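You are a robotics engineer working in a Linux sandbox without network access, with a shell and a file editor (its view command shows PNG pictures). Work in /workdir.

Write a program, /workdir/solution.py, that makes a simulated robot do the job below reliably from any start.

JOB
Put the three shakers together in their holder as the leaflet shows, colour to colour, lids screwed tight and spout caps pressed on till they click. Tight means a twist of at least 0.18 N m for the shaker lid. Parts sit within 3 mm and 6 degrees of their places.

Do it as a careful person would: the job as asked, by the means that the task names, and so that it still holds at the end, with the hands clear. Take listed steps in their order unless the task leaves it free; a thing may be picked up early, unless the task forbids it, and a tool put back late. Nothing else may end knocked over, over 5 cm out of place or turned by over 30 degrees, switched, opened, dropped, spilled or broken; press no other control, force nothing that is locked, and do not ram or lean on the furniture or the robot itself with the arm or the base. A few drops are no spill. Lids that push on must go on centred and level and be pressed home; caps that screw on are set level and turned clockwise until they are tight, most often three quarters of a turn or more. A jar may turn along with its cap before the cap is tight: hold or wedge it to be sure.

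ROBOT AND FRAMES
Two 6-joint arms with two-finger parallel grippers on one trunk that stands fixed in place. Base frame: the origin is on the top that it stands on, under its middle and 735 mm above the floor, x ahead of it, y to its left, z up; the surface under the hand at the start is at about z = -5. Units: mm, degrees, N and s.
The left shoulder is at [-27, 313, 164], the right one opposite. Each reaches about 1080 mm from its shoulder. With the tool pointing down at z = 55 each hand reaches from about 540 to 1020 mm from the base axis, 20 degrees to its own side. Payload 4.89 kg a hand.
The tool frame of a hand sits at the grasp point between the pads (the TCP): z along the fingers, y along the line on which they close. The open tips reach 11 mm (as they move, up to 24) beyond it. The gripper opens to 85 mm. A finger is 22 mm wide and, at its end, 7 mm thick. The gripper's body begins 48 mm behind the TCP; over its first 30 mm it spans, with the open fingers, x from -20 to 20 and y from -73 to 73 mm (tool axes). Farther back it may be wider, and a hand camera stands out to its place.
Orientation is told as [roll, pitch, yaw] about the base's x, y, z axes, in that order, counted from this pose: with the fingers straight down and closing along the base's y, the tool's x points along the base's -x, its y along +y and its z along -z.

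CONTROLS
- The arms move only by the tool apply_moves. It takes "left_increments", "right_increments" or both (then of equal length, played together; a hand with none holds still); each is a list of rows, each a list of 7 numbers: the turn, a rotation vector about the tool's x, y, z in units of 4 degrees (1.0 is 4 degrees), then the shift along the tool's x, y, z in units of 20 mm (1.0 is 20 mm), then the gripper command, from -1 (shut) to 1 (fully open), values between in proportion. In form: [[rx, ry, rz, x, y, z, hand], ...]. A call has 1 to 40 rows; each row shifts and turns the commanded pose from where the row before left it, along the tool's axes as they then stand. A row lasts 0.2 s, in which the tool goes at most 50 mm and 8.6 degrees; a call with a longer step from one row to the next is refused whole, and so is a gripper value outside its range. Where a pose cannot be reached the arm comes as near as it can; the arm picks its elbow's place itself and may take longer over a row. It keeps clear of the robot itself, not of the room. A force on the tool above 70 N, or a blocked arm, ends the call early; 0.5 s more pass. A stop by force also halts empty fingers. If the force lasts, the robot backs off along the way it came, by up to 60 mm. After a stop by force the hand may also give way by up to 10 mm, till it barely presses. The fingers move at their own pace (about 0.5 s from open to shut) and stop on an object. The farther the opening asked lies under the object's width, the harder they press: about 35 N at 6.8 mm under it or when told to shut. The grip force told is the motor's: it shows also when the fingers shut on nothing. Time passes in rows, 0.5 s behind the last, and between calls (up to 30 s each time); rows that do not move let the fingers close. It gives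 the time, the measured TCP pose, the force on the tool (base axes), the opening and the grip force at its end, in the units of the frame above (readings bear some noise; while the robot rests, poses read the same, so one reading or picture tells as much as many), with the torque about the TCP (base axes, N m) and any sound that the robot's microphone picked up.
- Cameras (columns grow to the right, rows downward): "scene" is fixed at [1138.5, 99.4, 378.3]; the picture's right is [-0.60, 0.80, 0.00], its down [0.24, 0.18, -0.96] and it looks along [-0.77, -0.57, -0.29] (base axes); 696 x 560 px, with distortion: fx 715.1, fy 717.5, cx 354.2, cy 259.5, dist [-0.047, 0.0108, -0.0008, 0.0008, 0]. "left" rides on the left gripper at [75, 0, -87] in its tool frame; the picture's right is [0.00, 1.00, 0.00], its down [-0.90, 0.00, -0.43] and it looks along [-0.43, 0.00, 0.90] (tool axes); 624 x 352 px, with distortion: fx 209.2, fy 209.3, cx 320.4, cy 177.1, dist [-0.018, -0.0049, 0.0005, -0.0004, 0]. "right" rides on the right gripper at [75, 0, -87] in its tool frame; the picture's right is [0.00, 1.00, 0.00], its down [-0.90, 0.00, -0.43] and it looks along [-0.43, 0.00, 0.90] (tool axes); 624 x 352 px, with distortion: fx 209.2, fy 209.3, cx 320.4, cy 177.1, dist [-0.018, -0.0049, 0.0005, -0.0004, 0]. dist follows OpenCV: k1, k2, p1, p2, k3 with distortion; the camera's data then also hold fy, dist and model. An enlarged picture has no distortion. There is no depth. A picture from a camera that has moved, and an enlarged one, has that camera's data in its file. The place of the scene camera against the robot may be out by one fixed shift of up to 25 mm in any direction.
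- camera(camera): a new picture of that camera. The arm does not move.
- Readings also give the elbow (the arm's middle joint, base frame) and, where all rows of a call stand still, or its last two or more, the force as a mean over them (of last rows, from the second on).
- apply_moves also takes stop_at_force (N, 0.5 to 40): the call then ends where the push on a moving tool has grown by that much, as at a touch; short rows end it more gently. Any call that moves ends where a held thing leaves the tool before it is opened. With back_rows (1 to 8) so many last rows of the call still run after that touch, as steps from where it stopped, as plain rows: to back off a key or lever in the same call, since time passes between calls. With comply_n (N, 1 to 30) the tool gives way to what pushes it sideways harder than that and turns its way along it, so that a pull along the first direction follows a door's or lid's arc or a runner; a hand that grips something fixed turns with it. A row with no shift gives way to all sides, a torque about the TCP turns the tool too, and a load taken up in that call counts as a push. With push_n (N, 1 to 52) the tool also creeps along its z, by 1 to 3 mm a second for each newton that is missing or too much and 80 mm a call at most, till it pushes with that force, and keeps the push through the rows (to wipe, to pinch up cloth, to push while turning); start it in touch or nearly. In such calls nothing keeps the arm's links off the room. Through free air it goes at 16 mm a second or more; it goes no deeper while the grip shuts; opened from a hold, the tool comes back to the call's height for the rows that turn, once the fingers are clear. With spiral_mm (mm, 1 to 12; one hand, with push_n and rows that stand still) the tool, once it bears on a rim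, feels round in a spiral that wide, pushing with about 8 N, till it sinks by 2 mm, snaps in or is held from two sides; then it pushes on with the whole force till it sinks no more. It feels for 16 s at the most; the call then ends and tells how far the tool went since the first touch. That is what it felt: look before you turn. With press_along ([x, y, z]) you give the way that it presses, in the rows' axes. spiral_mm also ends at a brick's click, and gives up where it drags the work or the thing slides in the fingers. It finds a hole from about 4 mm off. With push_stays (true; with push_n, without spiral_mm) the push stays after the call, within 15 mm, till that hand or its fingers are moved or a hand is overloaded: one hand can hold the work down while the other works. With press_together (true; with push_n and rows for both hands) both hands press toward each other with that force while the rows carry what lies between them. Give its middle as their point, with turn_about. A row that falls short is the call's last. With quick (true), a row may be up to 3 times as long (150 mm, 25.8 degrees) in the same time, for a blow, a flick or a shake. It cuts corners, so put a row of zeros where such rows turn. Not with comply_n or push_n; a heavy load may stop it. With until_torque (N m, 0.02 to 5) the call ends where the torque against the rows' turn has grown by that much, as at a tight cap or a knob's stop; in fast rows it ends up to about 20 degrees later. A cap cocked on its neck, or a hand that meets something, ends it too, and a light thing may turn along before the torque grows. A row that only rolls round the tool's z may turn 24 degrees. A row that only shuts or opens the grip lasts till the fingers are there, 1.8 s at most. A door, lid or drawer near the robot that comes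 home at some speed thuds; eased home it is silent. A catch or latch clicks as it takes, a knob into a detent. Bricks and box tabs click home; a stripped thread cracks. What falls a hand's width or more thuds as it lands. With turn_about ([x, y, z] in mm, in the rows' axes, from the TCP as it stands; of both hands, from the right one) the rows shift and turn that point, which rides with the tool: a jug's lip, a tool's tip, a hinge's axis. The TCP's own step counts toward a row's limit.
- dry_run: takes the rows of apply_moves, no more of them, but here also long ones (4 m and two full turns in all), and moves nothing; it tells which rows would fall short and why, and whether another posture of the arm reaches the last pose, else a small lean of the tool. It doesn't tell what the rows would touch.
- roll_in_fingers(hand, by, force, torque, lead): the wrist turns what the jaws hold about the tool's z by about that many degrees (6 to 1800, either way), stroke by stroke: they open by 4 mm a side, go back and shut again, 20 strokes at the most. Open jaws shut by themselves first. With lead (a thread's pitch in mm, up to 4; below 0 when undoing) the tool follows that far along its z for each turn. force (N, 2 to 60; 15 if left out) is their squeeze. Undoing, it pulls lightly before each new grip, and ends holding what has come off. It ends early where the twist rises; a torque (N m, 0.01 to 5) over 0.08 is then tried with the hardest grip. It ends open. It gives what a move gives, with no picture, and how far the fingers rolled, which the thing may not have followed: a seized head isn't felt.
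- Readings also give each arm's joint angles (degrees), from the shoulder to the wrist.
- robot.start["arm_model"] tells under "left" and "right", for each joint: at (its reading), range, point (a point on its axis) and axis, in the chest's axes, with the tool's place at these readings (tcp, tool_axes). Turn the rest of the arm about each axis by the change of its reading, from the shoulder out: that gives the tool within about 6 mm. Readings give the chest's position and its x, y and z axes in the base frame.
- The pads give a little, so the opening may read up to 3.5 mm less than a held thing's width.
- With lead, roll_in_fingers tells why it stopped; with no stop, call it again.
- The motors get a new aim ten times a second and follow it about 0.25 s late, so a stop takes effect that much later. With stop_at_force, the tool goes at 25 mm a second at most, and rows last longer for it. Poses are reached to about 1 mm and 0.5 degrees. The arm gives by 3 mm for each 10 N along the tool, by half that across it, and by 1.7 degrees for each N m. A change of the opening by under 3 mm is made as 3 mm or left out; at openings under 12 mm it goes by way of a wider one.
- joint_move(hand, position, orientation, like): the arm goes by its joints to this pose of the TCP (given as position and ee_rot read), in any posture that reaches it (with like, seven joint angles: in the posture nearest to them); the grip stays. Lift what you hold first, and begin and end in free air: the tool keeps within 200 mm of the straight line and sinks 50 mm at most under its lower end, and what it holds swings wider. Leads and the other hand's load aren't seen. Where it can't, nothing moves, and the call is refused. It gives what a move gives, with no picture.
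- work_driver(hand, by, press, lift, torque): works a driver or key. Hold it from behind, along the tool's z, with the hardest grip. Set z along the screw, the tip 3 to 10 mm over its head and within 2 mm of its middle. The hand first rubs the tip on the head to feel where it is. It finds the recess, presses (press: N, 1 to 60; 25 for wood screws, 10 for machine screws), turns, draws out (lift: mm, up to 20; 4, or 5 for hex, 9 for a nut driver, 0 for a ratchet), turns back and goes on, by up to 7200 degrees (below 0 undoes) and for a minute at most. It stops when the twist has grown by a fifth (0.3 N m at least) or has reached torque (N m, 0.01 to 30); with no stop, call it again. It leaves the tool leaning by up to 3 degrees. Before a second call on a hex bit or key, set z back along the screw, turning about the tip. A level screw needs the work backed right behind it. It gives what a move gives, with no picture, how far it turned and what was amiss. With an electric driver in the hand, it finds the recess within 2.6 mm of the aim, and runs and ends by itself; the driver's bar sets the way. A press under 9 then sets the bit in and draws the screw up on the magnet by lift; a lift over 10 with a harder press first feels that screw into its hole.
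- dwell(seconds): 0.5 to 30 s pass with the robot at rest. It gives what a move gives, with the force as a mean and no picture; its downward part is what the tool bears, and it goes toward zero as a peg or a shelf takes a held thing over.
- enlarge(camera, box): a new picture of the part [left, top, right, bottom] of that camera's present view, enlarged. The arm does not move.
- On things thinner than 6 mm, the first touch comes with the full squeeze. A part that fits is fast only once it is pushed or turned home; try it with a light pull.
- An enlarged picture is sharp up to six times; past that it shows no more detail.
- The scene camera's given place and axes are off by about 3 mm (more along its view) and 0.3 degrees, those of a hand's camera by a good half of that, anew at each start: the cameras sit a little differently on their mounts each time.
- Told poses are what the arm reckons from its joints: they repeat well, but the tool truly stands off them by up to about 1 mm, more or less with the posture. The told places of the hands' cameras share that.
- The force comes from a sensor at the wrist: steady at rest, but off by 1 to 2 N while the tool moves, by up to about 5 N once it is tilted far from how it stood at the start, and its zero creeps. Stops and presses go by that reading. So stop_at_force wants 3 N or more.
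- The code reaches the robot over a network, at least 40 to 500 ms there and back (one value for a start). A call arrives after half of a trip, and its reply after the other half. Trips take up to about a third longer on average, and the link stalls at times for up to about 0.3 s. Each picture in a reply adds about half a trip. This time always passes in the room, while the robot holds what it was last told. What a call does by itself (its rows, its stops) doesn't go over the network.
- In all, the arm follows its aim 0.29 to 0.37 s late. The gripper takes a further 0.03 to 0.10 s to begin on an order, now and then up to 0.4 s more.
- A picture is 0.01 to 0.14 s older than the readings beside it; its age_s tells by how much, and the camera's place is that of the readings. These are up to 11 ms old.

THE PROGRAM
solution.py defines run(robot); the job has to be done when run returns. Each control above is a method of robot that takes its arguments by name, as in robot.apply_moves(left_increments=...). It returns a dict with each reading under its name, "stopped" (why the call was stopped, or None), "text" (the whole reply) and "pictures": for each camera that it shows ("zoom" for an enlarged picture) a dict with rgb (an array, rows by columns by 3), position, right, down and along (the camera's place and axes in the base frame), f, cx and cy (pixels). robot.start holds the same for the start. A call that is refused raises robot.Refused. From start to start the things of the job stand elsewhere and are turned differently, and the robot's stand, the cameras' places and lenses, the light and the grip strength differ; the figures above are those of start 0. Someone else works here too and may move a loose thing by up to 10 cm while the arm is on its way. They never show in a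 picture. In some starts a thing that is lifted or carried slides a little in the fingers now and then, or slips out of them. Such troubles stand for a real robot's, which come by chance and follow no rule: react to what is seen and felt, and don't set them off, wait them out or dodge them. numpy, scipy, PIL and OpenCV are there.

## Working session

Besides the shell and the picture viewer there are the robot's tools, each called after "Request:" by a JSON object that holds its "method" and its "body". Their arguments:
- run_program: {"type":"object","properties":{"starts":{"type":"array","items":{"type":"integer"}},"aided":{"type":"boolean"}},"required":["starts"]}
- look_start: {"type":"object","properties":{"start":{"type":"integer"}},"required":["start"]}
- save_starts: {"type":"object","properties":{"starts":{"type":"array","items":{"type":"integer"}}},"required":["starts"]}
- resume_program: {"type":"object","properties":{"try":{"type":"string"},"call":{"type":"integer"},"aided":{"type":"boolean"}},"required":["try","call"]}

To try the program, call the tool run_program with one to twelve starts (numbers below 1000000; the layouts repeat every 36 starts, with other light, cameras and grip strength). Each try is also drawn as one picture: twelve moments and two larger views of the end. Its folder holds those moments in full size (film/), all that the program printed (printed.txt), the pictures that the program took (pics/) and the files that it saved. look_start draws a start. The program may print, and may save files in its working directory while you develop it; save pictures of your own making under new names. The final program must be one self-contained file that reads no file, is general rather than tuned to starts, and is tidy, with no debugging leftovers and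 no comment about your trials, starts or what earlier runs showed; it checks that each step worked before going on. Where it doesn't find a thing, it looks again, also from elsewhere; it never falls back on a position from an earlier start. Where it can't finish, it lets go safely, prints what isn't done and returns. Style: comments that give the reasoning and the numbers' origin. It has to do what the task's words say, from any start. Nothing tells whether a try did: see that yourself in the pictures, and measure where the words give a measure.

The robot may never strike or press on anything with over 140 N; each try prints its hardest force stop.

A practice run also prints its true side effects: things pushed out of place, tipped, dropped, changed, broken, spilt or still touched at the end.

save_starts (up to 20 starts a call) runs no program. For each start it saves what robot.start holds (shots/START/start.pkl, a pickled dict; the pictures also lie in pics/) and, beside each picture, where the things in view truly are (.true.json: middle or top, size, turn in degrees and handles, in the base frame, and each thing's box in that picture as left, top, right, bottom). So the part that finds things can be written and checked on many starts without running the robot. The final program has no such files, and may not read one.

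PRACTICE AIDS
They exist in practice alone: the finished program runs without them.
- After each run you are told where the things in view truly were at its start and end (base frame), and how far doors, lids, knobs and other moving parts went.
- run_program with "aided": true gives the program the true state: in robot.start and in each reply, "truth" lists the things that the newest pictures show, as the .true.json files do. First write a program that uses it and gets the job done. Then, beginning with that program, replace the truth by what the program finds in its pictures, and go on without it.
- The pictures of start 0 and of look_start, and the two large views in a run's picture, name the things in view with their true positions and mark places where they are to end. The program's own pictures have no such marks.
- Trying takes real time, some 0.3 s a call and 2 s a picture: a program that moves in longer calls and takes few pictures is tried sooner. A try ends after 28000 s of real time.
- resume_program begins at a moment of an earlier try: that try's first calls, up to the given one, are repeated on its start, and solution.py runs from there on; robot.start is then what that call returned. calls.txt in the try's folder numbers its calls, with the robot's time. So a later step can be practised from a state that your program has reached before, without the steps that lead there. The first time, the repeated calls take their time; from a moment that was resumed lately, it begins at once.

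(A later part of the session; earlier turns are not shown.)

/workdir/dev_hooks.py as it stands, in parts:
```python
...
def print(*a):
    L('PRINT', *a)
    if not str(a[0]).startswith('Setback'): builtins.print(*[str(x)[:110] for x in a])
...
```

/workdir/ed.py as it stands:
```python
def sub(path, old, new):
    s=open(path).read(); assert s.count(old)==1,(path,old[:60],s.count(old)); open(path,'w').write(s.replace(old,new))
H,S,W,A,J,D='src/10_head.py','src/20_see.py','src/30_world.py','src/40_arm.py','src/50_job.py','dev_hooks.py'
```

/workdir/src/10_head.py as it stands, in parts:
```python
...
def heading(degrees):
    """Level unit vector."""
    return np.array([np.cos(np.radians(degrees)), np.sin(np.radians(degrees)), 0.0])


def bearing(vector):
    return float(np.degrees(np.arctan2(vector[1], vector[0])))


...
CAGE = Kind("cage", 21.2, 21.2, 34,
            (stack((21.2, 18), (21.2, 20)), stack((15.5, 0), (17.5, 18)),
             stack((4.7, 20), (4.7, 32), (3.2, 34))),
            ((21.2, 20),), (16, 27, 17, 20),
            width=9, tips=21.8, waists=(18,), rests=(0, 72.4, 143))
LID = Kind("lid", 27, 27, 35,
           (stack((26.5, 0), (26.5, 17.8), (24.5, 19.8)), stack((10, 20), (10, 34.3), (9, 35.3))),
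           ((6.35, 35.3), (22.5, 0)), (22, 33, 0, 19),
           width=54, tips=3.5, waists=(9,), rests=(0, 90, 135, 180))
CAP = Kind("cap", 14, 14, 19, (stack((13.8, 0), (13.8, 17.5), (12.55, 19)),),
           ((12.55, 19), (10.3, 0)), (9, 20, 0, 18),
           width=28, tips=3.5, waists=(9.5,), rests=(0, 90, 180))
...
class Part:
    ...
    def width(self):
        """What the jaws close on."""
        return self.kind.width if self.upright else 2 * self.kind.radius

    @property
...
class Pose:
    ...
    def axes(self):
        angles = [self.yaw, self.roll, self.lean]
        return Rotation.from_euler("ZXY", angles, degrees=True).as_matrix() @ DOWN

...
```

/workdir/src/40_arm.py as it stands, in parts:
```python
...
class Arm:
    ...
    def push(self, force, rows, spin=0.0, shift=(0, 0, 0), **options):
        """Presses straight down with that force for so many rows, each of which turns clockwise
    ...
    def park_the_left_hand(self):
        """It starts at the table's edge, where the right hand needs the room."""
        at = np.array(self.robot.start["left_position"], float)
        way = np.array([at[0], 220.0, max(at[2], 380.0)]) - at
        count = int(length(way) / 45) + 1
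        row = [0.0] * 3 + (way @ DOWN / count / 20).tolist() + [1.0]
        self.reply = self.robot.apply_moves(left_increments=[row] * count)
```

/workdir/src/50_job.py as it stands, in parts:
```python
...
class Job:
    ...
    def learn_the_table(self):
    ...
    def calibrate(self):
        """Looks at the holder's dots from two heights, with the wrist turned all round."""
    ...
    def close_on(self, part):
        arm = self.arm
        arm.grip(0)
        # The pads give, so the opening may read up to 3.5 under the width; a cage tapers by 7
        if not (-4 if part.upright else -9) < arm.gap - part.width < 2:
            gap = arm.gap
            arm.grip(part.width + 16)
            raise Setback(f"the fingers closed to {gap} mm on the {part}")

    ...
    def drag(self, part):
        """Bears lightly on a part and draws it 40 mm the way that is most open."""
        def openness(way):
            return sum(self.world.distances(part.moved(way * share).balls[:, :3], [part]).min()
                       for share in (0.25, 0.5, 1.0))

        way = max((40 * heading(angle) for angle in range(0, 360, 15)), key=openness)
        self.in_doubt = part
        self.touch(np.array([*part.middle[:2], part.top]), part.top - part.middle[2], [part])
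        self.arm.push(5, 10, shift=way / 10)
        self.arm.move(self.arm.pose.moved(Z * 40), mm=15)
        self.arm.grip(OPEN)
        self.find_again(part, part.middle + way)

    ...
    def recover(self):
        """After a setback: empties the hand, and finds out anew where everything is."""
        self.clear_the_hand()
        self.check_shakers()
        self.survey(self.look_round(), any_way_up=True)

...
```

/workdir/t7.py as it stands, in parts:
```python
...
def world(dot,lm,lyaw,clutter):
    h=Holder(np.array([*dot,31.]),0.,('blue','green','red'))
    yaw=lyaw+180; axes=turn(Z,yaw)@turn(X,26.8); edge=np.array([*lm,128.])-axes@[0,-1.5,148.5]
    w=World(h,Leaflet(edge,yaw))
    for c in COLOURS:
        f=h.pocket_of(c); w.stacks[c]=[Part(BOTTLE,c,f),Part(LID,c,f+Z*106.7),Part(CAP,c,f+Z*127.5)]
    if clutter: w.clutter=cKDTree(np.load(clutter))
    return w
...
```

```bash
cd /workdir && for s in 87 107; do echo == $s; grep -E "PRINT|^ *[0-9.]+ (set_aside|recover|put_down|examine|drag)|see.*(examine|fit_any)" runs/024_start$s/log.txt | grep -v stop_a | cut -c1-130; done; cat drop.py; cat build.sh; sed -n 90,140p dev_hooks.py
```

```text
== 87
 119.6 set_aside white cage
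 142.6 put_down
 153.8 examine cage white [ 474. -262.   12.]
 172.4 set_aside red cap
 172.4 drag red cap
 194.1 examine cap red [ 639.7 -638.1    4.5]
 230.3 put_down
 242.7 examine cap red [ 636.  -286.     4.5]
 414.0 PRINT Setback: a move was stopped in row 4 (right hand): the held thing left the tool
 414.0 recover
 473.0 examine cage white [ 753.3 -641.7   12. ]
 908.2 PRINT Setback: a move was stopped in row 5 (right hand): the held thing left the tool
 908.2 recover
 967.7 examine cap blue [ 489.3 -657.7    4.5]
1088.5 set_aside blue cap
1106.6 put_down
1118.9 examine cap blue [ 390. -640.    9.]
1133.9 set_aside blue cap
1150.6 put_down
1160.8 examine cap blue [ 390.  -640.    10.8]
1233.8 PRINT All three shakers are put together.
== 107
 122.0 set_aside white cage
 143.1 put_down
 157.1 examine cage white [ 348.  -712.    12.1]
 833.0 PRINT Setback: the blue cap is not where it was
 833.0 recover
 893.9 examine cap blue [ 629.3 -387.     4.5]
 981.1 PRINT Setback: a move was stopped in row 7 (right hand): the held thing left the tool
 981.1 recover
1042.3 examine cap blue [ 685.3 -396.3    4.5]
1060.6 set_aside blue cap
1081.3 put_down
1096.5 examine cap blue [ 648. -310.    9.]
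1111.8 set_aside blue cap
1129.6 put_down
1140.7 examine cap blue [ 648.  -310.     7.9]
1216.2 PRINT All three shakers are put together.
# dev only: lets parts fall on the way, to test the recovery
_rng = [None]; _dropped = set(); _travel = Job.travel
def _t(self, goal, lowest=OVER_ALL):
    arm, held = self.arm, self.held
    if _rng[0] is None: _rng[0] = np.random.default_rng(int(abs(arm.lens.white[0]) * 1e6))
    rng = _rng[0]; who = sys._getframe(1).f_code.co_name
    if held is None or who != 'place' or (held.kind.name, held.colour, len(self.world.placed)) in _dropped: return _travel(self, goal, lowest)
    _dropped.add((held.kind.name, held.colour, len(self.world.placed)))
    if rng.random() > DROP[held.kind.name]: return _travel(self, goal, lowest)
    way = next(self.world.routes(arm.pose, goal, arm.gap, held, lowest))
    last, path = arm.pose, []
    for pose in [way[0], *way]: path += last.steps_to(pose, 30); last = pose
    k = int(rng.integers(2, max(min(len(path) - 1, 9), 3))); rows = arm.rows(path[:k + 2])
    for row in rows[k - 1:]: row[6] = 2 * (arm.gap + 12) / OPEN - 1
    arm.play(rows); L('DROP', held, 'foot', arm.pose.carry(held).foot); arm.grip(0)
    raise Setback('dropped on purpose')
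Job.travel = _t
DROP = dict(bottle=.45, cage=.45, lid=.45, cap=.45)
#!/bin/bash
cd /workdir
python3 - "$@" <<'P'
import glob,sys
s='\n\n\n'.join(open(f).read().strip('\n') for f in sorted(glob.glob('src/*.py')))+'\n'
if 'dev' in sys.argv: s+=open('dev_hooks.py').read()
for extra in sys.argv[2:]: s+='\n'+open(extra).read()
compile(s,'solution.py','exec'); open('solution.py','w').write(s)
P
                return r
            return d
        if k not in ('camera', 'enlarge'): return f
        def g(**a):
            r = f(**a); t = r.get('truth'); t = t.get('things', t) if isinstance(t, dict) else t
            if t: _truth[0] = t
            return r
        return g
_run = run
def run(robot):
    try: _run(_Spy(robot))
    except Exception:
        L(traceback.format_exc()); builtins.print('CRASH', traceback.format_exc()[-200:])
    L('END'); pickle.dump((_job[0].arm.lens.white, _job[0].arm.lens.error, _fits), open('fits.pkl', 'wb')); pickle.dump((_job[0].arm.lens.white, _job[0].arm.lens.error, _anys), open('anys.pkl', 'wb'))
```

```bash
cd /workdir && awk '$1>170 && $1<260' runs/024_start87/log.txt | cut -c1-170; echo; awk '$1>812 && $1<836' runs/024_start107/log.txt | cut -c1-150;  awk '$1>890 && $1<985' runs/024_start107/log.txt | cut -c1-130
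```

```text
 172.4 set_aside red cap
 172.4 pick red cap
 172.4 drag red cap
 172.4   chose [ 650.1 -605.6   37. ] [-90.  15.   0.] 0.0 room 2.9 cost 30.2
 180.0     mv 1  [ 524.9 -148.2  211.9] [-114.2   -0.1   -0.1] F [-0.3, 0.0, -0.8] Tz 0.0 gap 0.0 
 188.1     mv 10 stop_a=4 [ 650.1 -605.2   39.9] [-89.9  15.1   0. ] F [-0.4, 0.1, -0.2] Tz -0.02 gap 0.0 stopped in row 6 : the force on the tool changed by as much as w
 191.0     mv 10 push_n=5 [ 639.7 -644.    31.7] [-90.   15.1   0. ] F [-1.1, 0.2, -0.2] Tz -0.04 gap 0.0 
 194.1     mv 1  [ 639.7 -643.6   72.3] [-90.   15.1   0. ] F [-0.5, -0.6, -0.6] Tz -0.04 gap 84.8 
 194.1 examine cap red [ 639.7 -638.1    4.5]
 211.3   chose [ 650.4 -606.4   22.1] [-90.   0.   0.] 46 room 5.8 cost 0.5
 218.5   see[30] measure red cap foot [ 650.6 -606.1   -5. ] d [0.3 0.3 0. ] tilt 0.0 m 0.85
 224.7     mv 25 stop_a=6 [ 651.2 -606.7   47.9] [-89.9  -0.3   0. ] F [-0.3, -0.2, -0.1] Tz 0.01 gap 46.0 
 224.7   see[31] measure red cap foot [ 650.6 -605.8   -5. ] d [-0.1  0.3  0. ] tilt 0.0 m 0.67
 228.5     mv 7 stop_a=6 [ 650.7 -606.1   21.6] [-89.9   0.2  -0.1] F [-0.6, -0.2, -0.7] Tz 0.02 gap 46.0 
 228.5   see[32] measure red cap foot [ 650.5 -605.6   -5. ] d [-0.   0.3  0. ] tilt 0.0 m 0.59
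 230.3     mv 1  [ 650.7 -606.1   21.8] [-89.9   0.2  -0.1] F [-0.1, -0.2, -0.2] Tz 0.01 gap 27.6 
 230.3   see[33] pick red cap foot [ 650.9 -605.6   -5. ] d [ 0.4 -0.   0. ] tilt 0.0 m 0.53
 230.3   see[34] measure_held red cap foot [ 650.6 -604.3   -4.4] d [0.1 1.2 0.6] tilt 6.7 m 0.58
 230.3 put_down
 230.3   chose [ 636.  -284.7   21.3] [-90.   -6.5   0. ] 45.6 room 37.6 cost 0.0
 240.0     mv 10 stop_a=4 [ 637.2 -285.    23.1] [-90.1  -6.7   0.4] F [0.4, 0.0, 0.3] Tz 0.01 gap 27.6 stopped in row 7 : the force on the tool changed by as much as was
 241.3     mv 1  [ 637.1 -285.    23. ] [-90.1  -6.7   0.4] F [0.4, -0.1, -0.4] Tz 0.02 gap 45.6 
 242.7 examine cap red [ 636.  -286.     4.5]

 817.2     mv 8 stop_a=4 [ 703.1 -499.9  172.6] [-90.1  -0.1  -0.1] F [-1.3, -0.1, 0.8] Tz 0.01 gap 0.0 stopped in row 7 : the force on the tool chang
 819.3     mv 6 push_n=20 [ 703.3 -500.5  171.2] [-90.   -0.2   0.1] F [-5.2, 1.2, 20.8] Tz 0.06 gap 0.0  heard: snap
 821.0 pick blue cap
 821.0   chose [ 561.2 -388.4   22.1] [-90.   0.   0.] 46 room 30.1 cost 0.0
 826.7   see[137] measure blue cap foot [ 564.2 -388.2   -5. ] d [3.1 0.1 0. ] tilt 0.0 m 0.85
 833.0     mv 25 stop_a=6 [ 562.7 -388.1   47.1] [-90.3  -0.2  -0.1] F [-1.1, 0.2, 0.3] Tz 0.01 gap 46.0 
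 833.0   see[138] measure blue cap foot [ 564.2 -388.2   -5. ] d [0. 0. 0.] tilt 0.0 m 0.00
 833.0 SETBACK in pick the blue cap is not where it was
 833.0 PRINT Setback: the blue cap is not where it was
 833.0 recover
 893.9 survey
 893.9 examine cap blue [ 629.3 -387.     4.5]
 912.1   loose 2 clutter 13595
 912.1    [ 649.  -696.2  126.9] 5
 912.1 pick green cap
 912.1   chose [ 819.2 -311.8   22.1] [-135.    0.    0.] 46 room 39.5 cost 0.0
 919.1   see[146] measure green cap foot [ 822.8 -311.8   -5. ] d [3.6 0.  0. ] tilt 0.0 m 0.85
 925.4     mv 25 stop_a=6 [ 822.9 -311.3   47.9] [-134.9    0.3   -0.1] F [-1.3, 0.8, 0.0] Tz 0.0 gap 46.0 
 925.4   see[147] measure green cap foot [ 823.3 -311.6   -5. ] d [0.6 0.2 0. ] tilt 0.0 m 0.82
 928.1     mv 7 stop_a=6 [ 823.4 -312.2   21.7] [-134.9   -0.2    0. ] F [-1.4, 0.3, 0.5] Tz 0.02 gap 46.0 
 928.1   see[148] measure green cap foot [ 823.5 -311.6   -5. ] d [0.2 0.1 0. ] tilt 0.0 m 0.87
 929.8     mv 1  [ 823.3 -312.2   21.8] [-134.9   -0.2    0.1] F [-1.9, 0.2, 0.8] Tz 0.02 gap 27.6 
 929.8   see[149] pick green cap foot [ 823.8 -312.1   -5. ] d [ 0.3 -0.5  0. ] tilt 0.0 m 0.89
 929.8 place green
 929.8   chose [ 614.4 -500.5  156.7] [-135.1   -0.2    0. ] 42 room 32.6 cost 0.0
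 935.6   see[150] measure_held green cap foot [ 615.3 -454.4  156.6] d [-0.3 -0.1  0.3] tilt 0.6 m 0.81
 939.0     mv 3 stop_a=6 [ 614.7 -500.4  174.6] [-134.9   -0.7   -0.2] F [-1.6, 0.2, 0.1] Tz 0.02 gap 27.6 
 941.5     mv 10 comply=3 stop_a=5 [ 614.4 -500.2  156.6] [-134.9   -0.7   -0.2] F [-1.3, 0.5, 0.5] Tz 0.01 gap 27.6 stopped in ro
 941.5   short 0.2 True
 942.8     mv 1  [ 614.3 -500.1  156.5] [-134.9   -0.7   -0.2] F [-1.3, 0.7, -0.3] Tz 0.01 gap 42.4 
 944.3   spout[151] 1.01
 944.3 press green
 944.3   chose [ 614.9 -500.3  172.7] [-135.    0.    0.] 0.0 room 48.8 cost 0.0
 946.7     mv 1  [ 614.5 -500.4  183.2] [-134.9   -0.7   -0.2] F [-1.2, 0.3, 0.2] Tz -0.01 gap 0.0 
 952.6     mv 8 stop_a=4 [ 614.8 -500.7  172.7] [-134.9    0.2    0.2] F [-1.6, 0.2, 0.7] Tz 0.02 gap 0.0 stopped in row 7 : the f
 954.7     mv 6 push_n=20 [ 615.4 -500.6  171.1] [-135.2    0.     0.1] F [-5.4, 1.6, 21.1] Tz 0.07 gap 0.0  heard: snap
 956.4 pick blue cap
 956.4   chose [ 628.7 -386.4   22.1] [-135.    0.    0.] 46 room 20.8 cost 0.0
 961.4   see[152] measure blue cap foot [ 628.9 -386.7   -5. ] d [ 0.1 -0.2  0. ] tilt 0.0 m 0.83
 967.7     mv 25 stop_a=6 [ 628.  -385.9   47.4] [-134.9    0.    -0.1] F [-1.2, 0.6, 0.4] Tz 0.01 gap 46.4 
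 967.7   see[153] measure blue cap foot [ 629.5 -386.4   -5. ] d [0.6 0.3 0. ] tilt 0.0 m 0.86
 973.0     mv 7 stop_a=6 [ 629.6 -386.9   21.9] [-134.9    0.    -0.1] F [-1.4, -0.1, 0.7] Tz 0.02 gap 46.4 
 973.0   see[154] measure blue cap foot [ 629.6 -386.1   -5. ] d [0.1 0.3 0. ] tilt 0.0 m 0.91
 977.9     mv 1  [ 629.2 -385.9   22.8] [-134.9   -0.4   -0.2] F [-1.6, 0.1, -0.2] Tz 0.01 gap 27.2 
 977.9   see[155] pick blue cap foot [ 629.1 -385.9   -5. ] d [-0.4  0.2  0. ] tilt 0.0 m 0.93
 977.9 place blue
 977.9   chose [ 526.5 -500.8  157.7] [-135.1   -0.4    0. ] 42 room 33.3 cost 0.0
 981.1     mv 14  [ 574.6 -423.3  137.5] [-135.1   -0.1    0. ] F [-1.4, 0.5, 0.0] Tz -0.01 gap 0.0 stopped in row 7 : the held th
 981.1 SETBACK in place a move was stopped in row 7 (right hand): the held thing left the tool
 981.1 PRINT Setback: a move was stopped in row 7 (right hand): the held thing left the tool
 981.1 recover
 984.3     mv 1  [ 574.5 -423.   204.8] [-135.1   -0.2    0. ] F [-1.7, 0.4, -0.4] Tz -0.01 gap 85.2 
 984.3 check_shakers
```

```bash
cd /workdir && rm -rf src_v4 && cp -r src src_v4 && python3 - <<'E'
from ed import *
sub(H, '''        """What the jaws close on."""
        return self.kind.width if self.upright else 2 * self.kind.radius
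''', '''        """What the jaws close on. A fallen bottle is wider if it lies on an edge."""
        kind = self.kind
        if self.upright:
            return kind.width
        askew = np.abs(heading(bearing(self.axes[:, 2]) + 90) @ self.axes[:, :2]).sum()
        return 2 * (kind.corner + (kind.radius - kind.corner) * askew)
''')
sub(J, '''        # The pads give, so the opening may read up to 3.5 under the width; a cage tapers by 7
        if not (-4 if part.upright else -9) < arm.gap - part.width < 2:
''', '''        # The pads give, so the opening may read up to 3.5 under the width. A fallen part may
        # roll as they shut, and a bottle is 14 wider over its edges than over its faces.
        under, over = (4, 2) if part.upright else (16, 14)
        if not -under < arm.gap - part.width < over:
''')
sub(J, '''        self.arm.push(5, 10, shift=way / 10)
''', '''        self.arm.push(5, 5)     # the push takes a second to build up
        self.arm.push(5, 10, shift=way / 10)
''')
E
cat > dragtest.py <<'E'
def _d(self):
    self.arm.park_the_left_hand(); self.learn_the_table(); self.calibrate()
    for kind in (CAP, LID, CAGE):
        for part in [p for p in self.world.loose if p.kind is kind][:2]:
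            was = part.middle
            try: self.drag(part); builtins.print('dragged', part, (part.middle - was).round(1), round(part.tilt))
            except Setback as e: builtins.print('setback', part, e); self.recover()
Job.do_all = _d
E
./build.sh dev dragtest.py
```

```text
(no output)
```

Request:
{"method": "run_program", "body": {"starts": [87,52], "aided": true}}

```text
start 87: the program ran to its end; ended at 351 s after 204 calls; force stops 0; side effects: none; picture: runs/025_start87/film.png
truly, at the start (base frame, mm): shaker bottle middle [389.0, -343.0, 55.0], turned 136.0 degrees; mixing cage middle [750.0, -641.0, 12.0], turned 19.0 degrees; shaker bottle middle [871.0, -600.0, 55.0], turned 133.0 degrees; mixing cage middle [783.0, -443.0, 12.0], turned -138.0 degrees; shaker bottle middle [337.0, -524.0, 55.0], turned 162.0 degrees; mixing cage middle [501.0, -473.0, 12.0], turned 155.0 degrees; shaker lid middle [791.0, -263.0, 13.0], turned 4.0 degrees; spout cap middle [649.0, -602.0, 5.0], turned -117.0 degrees; shaker lid middle [543.0, -354.0, 13.0], turned 149.0 degrees; spout cap middle [664.0, -429.0, 5.0], turned -87.0 degrees; shaker lid middle [715.0, -365.0, 13.0], turned 10.0 degrees; spout cap middle [460.0, -618.0, 5.0], turned 17.0 degrees; leaflet middle [620.0, -800.0, 128.0], turned -176.0 degrees
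truly, at the end (base frame, mm): shaker bottle middle [389.0, -343.0, 55.0], turned 136.0 degrees; mixing cage middle [784.0, -621.0, 12.0], turned 19.0 degrees; shaker bottle middle [871.0, -600.0, 55.0], turned 133.0 degrees; mixing cage middle [783.0, -443.0, 12.0], turned -138.0 degrees; shaker bottle middle [337.0, -524.0, 55.0], turned 162.0 degrees; mixing cage middle [501.0, -434.0, 12.0], turned 155.0 degrees; shaker lid middle [807.0, -238.0, 13.0], turned 4.0 degrees; spout cap middle [649.0, -602.0, 5.0], turned -117.0 degrees; shaker lid middle [545.0, -320.0, 13.0], turned 149.0 degrees; spout cap middle [626.0, -420.0, 5.0], turned -87.0 degrees; shaker lid middle [715.0, -365.0, 13.0], turned 10.0 degrees; spout cap middle [421.0, -628.0, 5.0], turned 17.0 degrees; post sleeve middle [953.0, -475.0, 60.0], turned -180.0 degrees; post sleeve middle [953.0, -525.0, 60.0], turned -180.0 degrees
dragged green cap [-38.7   8.1   0. ] 0
dragged blue cap [-39.2 -11.7   0. ] 0
dragged red lid [15.5 23.2  0. ] 0
dragged green lid [ 1.3 33.   0. ] 0
dragged white cage [33.3 17.9  0. ] 0
dragged white cage [-0.2 37.9  0. ] 0
Not done: red shaker: bottle, cage, lid, cap; green shaker: bottle, cage, lid, cap; blue shaker: bottle, cage,

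start 52: the program ran to its end; ended at 479 s after 253 calls; force stops 0; side effects: none; picture: runs/025_start52/film.png
truly, at the start (base frame, mm): shaker bottle middle [352.0, -263.0, 55.0], turned 91.0 degrees; mixing cage middle [598.0, -344.0, 12.0], turned 124.0 degrees; shaker bottle middle [797.0, -551.0, 55.0], turned -89.0 degrees; mixing cage middle [710.0, -347.0, 12.0], turned 133.0 degrees; shaker bottle middle [387.0, -419.0, 55.0], turned -59.0 degrees; mixing cage middle [458.0, -307.0, 12.0], turned -117.0 degrees; shaker lid middle [822.0, -283.0, 13.0], turned -41.0 degrees; spout cap middle [525.0, -262.0, 5.0], turned 58.0 degrees; shaker lid middle [345.0, -506.0, 13.0], turned -87.0 degrees; spout cap middle [629.0, -431.0, 5.0], turned 161.0 degrees; shaker lid middle [751.0, -463.0, 13.0], turned 172.0 degrees; spout cap middle [663.0, -562.0, 5.0], turned 123.0 degrees; leaflet middle [605.0, -719.0, 128.0], turned -175.0 degrees
truly, at the end (base frame, mm): shaker bottle middle [352.0, -263.0, 55.0], turned 91.0 degrees; mixing cage middle [639.0, -278.0, 12.0], turned 126.0 degrees; shaker bottle middle [797.0, -551.0, 55.0], turned -89.0 degrees; mixing cage middle [710.0, -347.0, 12.0], turned 133.0 degrees; shaker bottle middle [387.0, -419.0, 55.0], turned -59.0 degrees; mixing cage middle [492.0, -327.0, 12.0], turned -116.0 degrees; shaker lid middle [848.0, -268.0, 13.0], turned -41.0 degrees; spout cap middle [554.0, -234.0, 5.0], turned 58.0 degrees; shaker lid middle [322.0, -523.0, 13.0], turned -87.0 degrees; spout cap middle [650.0, -396.0, 5.0], turned 161.0 degrees; shaker lid middle [751.0, -463.0, 13.0], turned 172.0 degrees; spout cap middle [663.0, -562.0, 5.0], turned 123.0 degrees; post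 sleeve middle [903.0, -425.0, 60.0], turned -180.0 degrees
dragged red cap [30.2 28.5  0. ] 0
dragged green cap [21.9 35.1  0. ] 0
dragged red lid [27.4 14.9  0. ] 0
dragged green lid [-22. -16.   0.] 0
setback white cage the white cage does not show where it was left
dragged white cage [ 35.7 -19.6   0. ] 0
Not done: red shaker: bottle, cage, lid, cap; green shaker: bottle, cage, lid, cap; blue shaker: bottle, cage,
```

```bash
cd /workdir && ./build.sh dev drop.py
```

```text
(no output)
```

Request:
{"method": "run_program", "body": {"starts": [57,42,44,45,46,47,48,49,51,53], "aided": true}}

```text
start 57: the program ran to its end; ended at 2041 s after 1387 calls; force stops 0; side effects: none; picture: runs/026_start57/film.png
truly, at the start (base frame, mm): shaker bottle middle [288.0, -478.0, 55.0], turned 52.0 degrees; mixing cage middle [463.0, -397.0, 12.0], turned 63.0 degrees; shaker bottle middle [765.0, -631.0, 55.0], turned -149.0 degrees; mixing cage middle [745.0, -532.0, 12.0], turned -70.0 degrees; shaker bottle middle [308.0, -284.0, 55.0], turned -106.0 degrees; mixing cage middle [598.0, -385.0, 12.0], turned 98.0 degrees; shaker lid middle [750.0, -365.0, 13.0], turned -171.0 degrees; spout cap middle [385.0, -280.0, 5.0], turned -42.0 degrees; shaker lid middle [372.0, -378.0, 13.0], turned -36.0 degrees; spout cap middle [612.0, -245.0, 5.0], turned -123.0 degrees; shaker lid middle [818.0, -244.0, 13.0], turned -14.0 degrees; spout cap middle [273.0, -407.0, 5.0], turned -74.0 degrees; leaflet middle [447.0, -668.0, 128.0], turned 172.0 degrees
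truly, at the end (base frame, mm): shaker bottle middle [208.0, -356.0, 21.0], turned -118.0 degrees; mixing cage middle [515.0, -500.0, 120.0], turned 61.0 degrees; shaker bottle middle [515.0, -500.0, 61.0], turned -92.0 degrees; mixing cage middle [745.0, -532.0, 12.0], turned -70.0 degrees; shaker bottle middle [427.0, -500.0, 61.0], turned -92.0 degrees; mixing cage middle [428.0, -500.0, 120.0], turned 95.0 degrees; shaker lid middle [750.0, -365.0, 13.0], turned -171.0 degrees; spout cap middle [385.0, -280.0, 5.0], turned -42.0 degrees; shaker lid middle [515.0, -500.0, 126.0], turned 137.0 degrees; spout cap middle [515.0, -500.0, 138.0], turned 127.0 degrees; shaker lid middle [427.0, -500.0, 125.0], turned 152.0 degrees; spout cap middle [427.0, -500.0, 138.0], turned 178.0 degrees; leaflet middle [447.0, -668.0, 128.0], turned 172.0 degrees; whisk middle [853.0, -525.0, 59.0], turned -180.0 degrees
Not done: red shaker: bottle, cage, lid, cap

start 42: the program ran to its end; ended at 2430 s after 1271 calls; force stops 0; side effects: none; picture: runs/026_start42/film.png
truly, at the start (base frame, mm): shaker bottle middle [646.0, -389.0, 55.0], turned 14.0 degrees; mixing cage middle [722.0, -318.0, 12.0], turned -12.0 degrees; shaker bottle middle [843.0, -478.0, 55.0], turned 140.0 degrees; mixing cage middle [721.0, -235.0, 12.0], turned -40.0 degrees; shaker bottle middle [346.0, -541.0, 55.0], turned -4.0 degrees; mixing cage middle [325.0, -335.0, 12.0], turned -24.0 degrees; shaker lid middle [951.0, -365.0, 13.0], turned -90.0 degrees; spout cap middle [556.0, -429.0, 5.0], turned 10.0 degrees; shaker lid middle [561.0, -338.0, 13.0], turned 24.0 degrees; spout cap middle [566.0, -261.0, 5.0], turned 101.0 degrees; shaker lid middle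 [727.0, -403.0, 13.0], turned -92.0 degrees; spout cap middle [840.0, -404.0, 5.0], turned 163.0 degrees; leaflet middle [608.0, -751.0, 128.0], turned 162.0 degrees
truly, at the end (base frame, mm): shaker bottle middle [704.0, -500.0, 61.0], turned 179.0 degrees; shaker bottle middle [615.0, -500.0, 61.0], turned -92.0 degrees; mixing cage middle [527.0, -500.0, 120.0], turned -39.0 degrees; shaker bottle middle [527.0, -500.0, 61.0], turned -2.0 degrees; mixing cage middle [703.0, -500.0, 120.0], turned -31.0 degrees; shaker lid middle [704.0, -500.0, 126.0], turned 86.0 degrees; spout cap middle [704.0, -500.0, 138.0], turned 12.0 degrees; shaker lid middle [615.0, -500.0, 126.0], turned -129.0 degrees; spout cap middle [615.0, -500.0, 138.0], turned 100.0 degrees; shaker lid middle [527.0, -500.0, 125.0], turned 79.0 degrees; spout cap middle [527.0, -500.0, 138.0], turned -35.0 degrees; leaflet middle [608.0, -751.0, 128.0], turned 162.0 degrees
All three shakers are put together.

start 44: the program ran to its end; ended at 1687 s after 1021 calls; force stops 0; side effects: none; picture: runs/026_start44/film.png
truly, at the start (base frame, mm): shaker bottle middle [367.0, -197.0, 55.0], turned -156.0 degrees; mixing cage middle [556.0, -293.0, 12.0], turned -23.0 degrees; shaker bottle middle [620.0, -553.0, 55.0], turned 148.0 degrees; mixing cage middle [471.0, -419.0, 12.0], turned 179.0 degrees; shaker bottle middle [348.0, -370.0, 55.0], turned 85.0 degrees; mixing cage middle [273.0, -559.0, 12.0], turned 64.0 degrees; shaker lid middle [647.0, -373.0, 13.0], turned 151.0 degrees; spout cap middle [745.0, -397.0, 5.0], turned -157.0 degrees; shaker lid middle [256.0, -445.0, 13.0], turned -143.0 degrees; spout cap middle [735.0, -512.0, 5.0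], turned -29.0 degrees; shaker lid middle [755.0, -693.0, 13.0], turned -83.0 degrees; spout cap middle [498.0, -596.0, 5.0], turned -46.0 degrees; leaflet middle [483.0, -748.0, 128.0], turned -178.0 degrees
truly, at the end (base frame, mm): shaker bottle middle [553.0, -500.0, 61.0], turned 178.0 degrees; mixing cage middle [378.0, -500.0, 120.0], turned -22.0 degrees; shaker bottle middle [465.0, -500.0, 61.0], turned 178.0 degrees; mixing cage middle [465.0, -500.0, 120.0], turned -111.0 degrees; shaker bottle middle [377.0, -500.0, 61.0], turned 88.0 degrees; mixing cage middle [553.0, -500.0, 120.0], turned 56.0 degrees; shaker lid middle [553.0, -500.0, 125.0], turned -51.0 degrees; spout cap middle [553.0, -500.0, 138.0], turned -158.0 degrees; shaker lid middle [465.0, -500.0, 125.0], turned 30.0 degrees; spout cap middle [465.0, -500.0, 138.0], turned 175.0 degrees; shaker lid middle [377.0, -500.0, 125.0], turned 59.0 degrees; spout cap middle [377.0, -500.0, 138.0], turned -46.0 degrees; leaflet middle [483.0, -748.0, 128.0], turned -178.0 degrees
All three shakers are put together.

start 45: the program ran to its end; ended at 1126 s after 776 calls; force stops 0; side effects: none; picture: runs/026_start45/film.png
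truly, at the start (base frame, mm): shaker bottle middle [478.0, -378.0, 55.0], turned -168.0 degrees; mixing cage middle [363.0, -405.0, 12.0], turned 94.0 degrees; shaker bottle middle [720.0, -558.0, 55.0], turned 164.0 degrees; mixing cage middle [572.0, -405.0, 12.0], turned -155.0 degrees; shaker bottle middle [255.0, -505.0, 55.0], turned -88.0 degrees; mixing cage middle [293.0, -380.0, 12.0], turned 136.0 degrees; shaker lid middle [834.0, -444.0, 13.0], turned 72.0 degrees; spout cap middle [324.0, -575.0, 5.0], turned -7.0 degrees; shaker lid middle [394.0, -549.0, 13.0], turned -137.0 degrees; spout cap middle [667.0, -427.0, 5.0], turned 133.0 degrees; shaker lid middle [848.0, -338.0, 13.0], turned -90.0 degrees; spout cap middle [541.0, -232.0, 5.0], turned 36.0 degrees; leaflet middle [561.0, -735.0, 128.0], turned -174.0 degrees
truly, at the end (base frame, mm): shaker bottle middle [653.0, -500.0, 61.0], turned 88.0 degrees; mixing cage middle [565.0, -499.0, 120.0], turned 95.0 degrees; shaker bottle middle [566.0, -499.0, 61.0], turned 179.0 degrees; mixing cage middle [654.0, -500.0, 120.0], turned -158.0 degrees; shaker bottle middle [477.0, -500.0, 61.0], turned -92.0 degrees; mixing cage middle [477.0, -500.0, 120.0], turned 135.0 degrees; shaker lid middle [653.0, -500.0, 126.0], turned -113.0 degrees; spout cap middle [653.0, -500.0, 138.0], turned -8.0 degrees; shaker lid middle [566.0, -499.0, 125.0], turned 36.0 degrees; spout cap middle [566.0, -499.0, 138.0], turned 86.0 degrees; shaker lid middle [477.0, -500.0, 126.0], turned 84.0 degrees; spout cap middle [477.0, -500.0, 138.0], turned 37.0 degrees; leaflet middle [561.0, -735.0, 128.0], turned -174.0 degrees
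All three shakers are put together.

start 46: the program ran to its end; ended at 1481 s after 987 calls; force stops 0; side effects: none; picture: runs/026_start46/film.png
truly, at the start (base frame, mm): shaker bottle middle [316.0, -603.0, 55.0], turned -91.0 degrees; mixing cage middle [786.0, -421.0, 12.0], turned -60.0 degrees; shaker bottle middle [789.0, -642.0, 55.0], turned -89.0 degrees; mixing cage middle [690.0, -409.0, 12.0], turned 18.0 degrees; shaker bottle middle [306.0, -487.0, 55.0], turned -73.0 degrees; mixing cage middle [405.0, -618.0, 12.0], turned 105.0 degrees; shaker lid middle [543.0, -436.0, 13.0], turned 154.0 degrees; spout cap middle [625.0, -324.0, 5.0], turned -17.0 degrees; shaker lid middle [317.0, -342.0, 13.0], turned -50.0 degrees; spout cap middle [715.0, -283.0, 5.0], turned 104.0 degrees; shaker lid middle [734.0, -550.0, 13.0], turned -173.0 degrees; spout cap middle [438.0, -363.0, 5.0], turned 91.0 degrees; leaflet middle [518.0, -764.0, 128.0], turned 178.0 degrees
truly, at the end (base frame, mm): shaker bottle middle [603.0, -550.0, 61.0], turned -92.0 degrees; mixing cage middle [428.0, -550.0, 120.0], turned -25.0 degrees; shaker bottle middle [515.0, -550.0, 61.0], turned -92.0 degrees; mixing cage middle [515.0, -550.0, 120.0], turned 37.0 degrees; shaker bottle middle [427.0, -550.0, 61.0], turned -92.0 degrees; mixing cage middle [603.0, -550.0, 120.0], turned 103.0 degrees; shaker lid middle [603.0, -550.0, 126.0], turned -31.0 degrees; spout cap middle [603.0, -550.0, 138.0], turned -16.0 degrees; shaker lid middle [515.0, -550.0, 125.0], turned 124.0 degrees; spout cap middle [515.0, -550.0, 138.0], turned 104.0 degrees; shaker lid middle [427.0, -550.0, 126.0], turned 8.0 degrees; spout cap middle [427.0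, -550.0, 138.0], turned 92.0 degrees; leaflet middle [518.0, -764.0, 128.0], turned 178.0 degrees; whisk middle [853.0, -575.0, 59.0], turned -180.0 degrees; post sleeve middle [853.0, -525.0, 60.0], turned -180.0 degrees
All three shakers are put together.

start 47: the program ran to its end; ended at 1392 s after 962 calls; force stops 0; side effects: none; picture: runs/026_start47/film.png
truly, at the start (base frame, mm): shaker bottle middle [381.0, -548.0, 55.0], turned -176.0 degrees; mixing cage middle [843.0, -450.0, 12.0], turned -90.0 degrees; shaker bottle middle [551.0, -270.0, 55.0], turned 149.0 degrees; mixing cage middle [772.0, -447.0, 12.0], turned 13.0 degrees; shaker bottle middle [333.0, -464.0, 55.0], turned 99.0 degrees; mixing cage middle [355.0, -382.0, 12.0], turned -75.0 degrees; shaker lid middle [842.0, -305.0, 13.0], turned 132.0 degrees; spout cap middle [500.0, -387.0, 5.0], turned 78.0 degrees; shaker lid middle [370.0, -302.0, 13.0], turned 163.0 degrees; spout cap middle [721.0, -362.0, 5.0], turned -88.0 degrees; shaker lid middle [734.0, -556.0, 13.0], turned 13.0 degrees; spout cap middle [623.0, -402.0, 5.0], turned -67.0 degrees; leaflet middle [581.0, -721.0, 128.0], turned -177.0 degrees
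truly, at the end (base frame, mm): shaker bottle middle [654.0, -500.0, 61.0], turned 179.0 degrees; mixing cage middle [653.0, -499.0, 120.0], turned -131.0 degrees; shaker bottle middle [565.0, -500.0, 61.0], turned 89.0 degrees; mixing cage middle [477.0, -500.0, 120.0], turned 13.0 degrees; shaker bottle middle [477.0, -500.0, 61.0], turned 88.0 degrees; mixing cage middle [565.0, -499.0, 120.0], turned -95.0 degrees; shaker lid middle [654.0, -500.0, 125.0], turned -64.0 degrees; spout cap middle [654.0, -500.0, 138.0], turned 78.0 degrees; shaker lid middle [565.0, -500.0, 126.0], turned -17.0 degrees; spout cap middle [565.0, -500.0, 138.0], turned -89.0 degrees; shaker lid middle [477.0, -500.0, 126.0], turned 165.0 degrees; spout cap middle [477.0, -500.0, 138.0], turned -66.0 degrees; leaflet middle [581.0, -721.0, 128.0], turned -177.0 degrees
All three shakers are put together.

start 48: the program ran to its end; ended at 1359 s after 889 calls; force stops 0; side effects: none; picture: runs/026_start48/film.png
truly, at the start (base frame, mm): shaker bottle middle [284.0, -353.0, 55.0], turned -135.0 degrees; mixing cage middle [574.0, -345.0, 12.0], turned 113.0 degrees; shaker bottle middle [647.0, -227.0, 55.0], turned 165.0 degrees; mixing cage middle [784.0, -430.0, 12.0], turned -32.0 degrees; shaker bottle middle [431.0, -256.0, 55.0], turned 50.0 degrees; mixing cage middle [277.0, -479.0, 12.0], turned -25.0 degrees; shaker lid middle [786.0, -297.0, 13.0], turned -151.0 degrees; spout cap middle [554.0, -562.0, 5.0], turned 100.0 degrees; shaker lid middle [458.0, -360.0, 13.0], turned 58.0 degrees; spout cap middle [612.0, -563.0, 5.0], turned 66.0 degrees; shaker lid middle [777.0, -548.0, 13.0], turned -75.0 degrees; spout cap middle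 [386.0, -461.0, 5.0], turned 47.0 degrees; leaflet middle [507.0, -713.0, 128.0], turned -178.0 degrees
truly, at the end (base frame, mm): shaker bottle middle [653.0, -500.0, 61.0], turned 178.0 degrees; mixing cage middle [653.0, -499.0, 120.0], turned 112.0 degrees; shaker bottle middle [565.0, -500.0, 61.0], turned 88.0 degrees; mixing cage middle [478.0, -500.0, 120.0], turned -35.0 degrees; shaker bottle middle [477.0, -500.0, 61.0], turned 88.0 degrees; shaker lid middle [653.0, -500.0, 125.0], turned 25.0 degrees; spout cap middle [653.0, -500.0, 138.0], turned 70.0 degrees; shaker lid middle [565.0, -500.0, 125.0], turned -130.0 degrees; spout cap middle [565.0, -500.0, 138.0], turned 127.0 degrees; shaker lid middle [477.0, -500.0, 126.0], turned 70.0 degrees; spout cap middle [477.0, -500.0, 138.0], turned 47.0 degrees; leaflet middle [507.0, -713.0, 128.0], turned -178.0 degrees; whisk middle [903.0, -525.0, 59.0], turned -180.0 degrees; post sleeve middle [903.0, -475.0, 60.0], turned -180.0 degrees
All three shakers are put together.

start 49: the program ran to its end; ended at 1761 s after 1147 calls; force stops 0; side effects: none; picture: runs/026_start49/film.png
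truly, at the start (base frame, mm): shaker bottle middle [415.0, -477.0, 55.0], turned 156.0 degrees; mixing cage middle [686.0, -308.0, 12.0], turned 46.0 degrees; shaker bottle middle [897.0, -630.0, 55.0], turned 9.0 degrees; mixing cage middle [762.0, -275.0, 12.0], turned -23.0 degrees; shaker bottle middle [323.0, -496.0, 55.0], turned 10.0 degrees; mixing cage middle [481.0, -242.0, 12.0], turned -158.0 degrees; shaker lid middle [704.0, -411.0, 13.0], turned 6.0 degrees; spout cap middle [608.0, -260.0, 5.0], turned -103.0 degrees; shaker lid middle [360.0, -384.0, 13.0], turned -64.0 degrees; spout cap middle [828.0, -248.0, 5.0], turned -157.0 degrees; shaker lid middle [823.0, -409.0, 13.0], turned -139.0 degrees; spout cap middle [492.0, -337.0, 5.0], turned -126.0 degrees; leaflet middle [557.0, -723.0, 128.0], turned -167.0 degrees
truly, at the end (base frame, mm): shaker bottle middle [703.0, -500.0, 61.0], turned 178.0 degrees; mixing cage middle [703.0, -500.0, 120.0], turned 22.0 degrees; shaker bottle middle [615.0, -500.0, 61.0], turned -2.0 degrees; shaker bottle middle [527.0, -500.0, 61.0], turned -2.0 degrees; mixing cage middle [527.0, -499.0, 120.0], turned -158.0 degrees; shaker lid middle [703.0, -500.0, 126.0], turned 153.0 degrees; spout cap middle [703.0, -500.0, 138.0], turned -101.0 degrees; shaker lid middle [615.0, -500.0, 126.0], turned 112.0 degrees; spout cap middle [615.0, -500.0, 138.0], turned -158.0 degrees; shaker lid middle [527.0, -500.0, 126.0], turned 6.0 degrees; spout cap middle [527.0, -500.0, 138.0], turned -97.0 degrees; leaflet middle [557.0, -723.0, 128.0], turned -167.0 degrees
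All three shakers are put together.

start 51: the program ran to its end; ended at 1672 s after 947 calls; force stops 0; side effects: none; picture: runs/026_start51/film.png
truly, at the start (base frame, mm): shaker bottle middle [389.0, -343.0, 55.0], turned 136.0 degrees; mixing cage middle [750.0, -641.0, 12.0], turned 19.0 degrees; shaker bottle middle [871.0, -600.0, 55.0], turned 133.0 degrees; mixing cage middle [783.0, -443.0, 12.0], turned -138.0 degrees; shaker bottle middle [337.0, -524.0, 55.0], turned 162.0 degrees; mixing cage middle [501.0, -473.0, 12.0], turned 155.0 degrees; shaker lid middle [791.0, -263.0, 13.0], turned 4.0 degrees; spout cap middle [649.0, -602.0, 5.0], turned -117.0 degrees; shaker lid middle [543.0, -354.0, 13.0], turned 149.0 degrees; spout cap middle [664.0, -429.0, 5.0], turned -87.0 degrees; shaker lid middle [715.0, -365.0, 13.0], turned 10.0 degrees; spout cap middle [460.0, -618.0, 5.0], turned 17.0 degrees; leaflet middle [620.0, -800.0, 128.0], turned -176.0 degrees
truly, at the end (base frame, mm): shaker bottle middle [703.0, -550.0, 61.0], turned 178.0 degrees; mixing cage middle [704.0, -549.0, 120.0], turned 12.0 degrees; shaker bottle middle [615.0, -550.0, 61.0], turned 88.0 degrees; mixing cage middle [614.0, -550.0, 120.0], turned -135.0 degrees; shaker bottle middle [527.0, -550.0, 61.0], turned 178.0 degrees; mixing cage middle [527.0, -550.0, 120.0], turned 153.0 degrees; shaker lid middle [703.0, -550.0, 125.0], turned 171.0 degrees; spout cap middle [703.0, -550.0, 138.0], turned -117.0 degrees; shaker lid middle [615.0, -550.0, 125.0], turned -37.0 degrees; spout cap middle [615.0, -550.0, 138.0], turned -89.0 degrees; shaker lid middle [527.0, -550.0, 126.0], turned 179.0 degrees; spout cap middle [527.0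, -550.0, 138.0], turned 17.0 degrees; leaflet middle [620.0, -800.0, 128.0], turned -176.0 degrees
All three shakers are put together.

start 53: the program ran to its end; ended at 1475 s after 998 calls; force stops 0; side effects: none; picture: runs/026_start53/film.png
truly, at the start (base frame, mm): shaker bottle middle [451.0, -416.0, 55.0], turned -2.0 degrees; mixing cage middle [340.0, -332.0, 12.0], turned 93.0 degrees; shaker bottle middle [762.0, -302.0, 55.0], turned -66.0 degrees; mixing cage middle [596.0, -408.0, 12.0], turned 100.0 degrees; shaker bottle middle [314.0, -505.0, 55.0], turned 21.0 degrees; mixing cage middle [504.0, -230.0, 12.0], turned -65.0 degrees; shaker lid middle [659.0, -303.0, 13.0], turned 26.0 degrees; spout cap middle [859.0, -448.0, 5.0], turned -126.0 degrees; shaker lid middle [577.0, -268.0, 13.0], turned 93.0 degrees; spout cap middle [775.0, -389.0, 5.0], turned -136.0 degrees; shaker lid middle [698.0, -410.0, 13.0], turned -60.0 degrees; spout cap middle [869.0, -258.0, 5.0], turned -156.0 degrees; leaflet middle [590.0, -702.0, 128.0], turned -179.0 degrees
truly, at the end (base frame, mm): shaker bottle middle [703.0, -500.0, 61.0], turned -2.0 degrees; mixing cage middle [526.0, -500.0, 120.0], turned 86.0 degrees; shaker bottle middle [616.0, -499.0, 61.0], turned -91.0 degrees; mixing cage middle [703.0, -500.0, 120.0], turned 91.0 degrees; shaker bottle middle [527.0, -500.0, 61.0], turned -2.0 degrees; mixing cage middle [615.0, -498.0, 120.0], turned -69.0 degrees; shaker lid middle [703.0, -500.0, 125.0], turned -85.0 degrees; spout cap middle [703.0, -500.0, 138.0], turned -135.0 degrees; shaker lid middle [616.0, -499.0, 125.0], turned -95.0 degrees; spout cap middle [616.0, -499.0, 138.0], turned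 -135.0 degrees; shaker lid middle [527.0, -500.0, 126.0], turned 147.0 degrees; spout cap middle [527.0, -500.0, 138.0], turned -155.0 degrees; leaflet middle [590.0, -702.0, 128.0], turned -179.0 degrees; whisk middle [953.0, -525.0, 59.0], turned -180.0 degrees; post sleeve middle [953.0, -475.0, 60.0], turned -180.0 degrees
All three shakers are put together.
```

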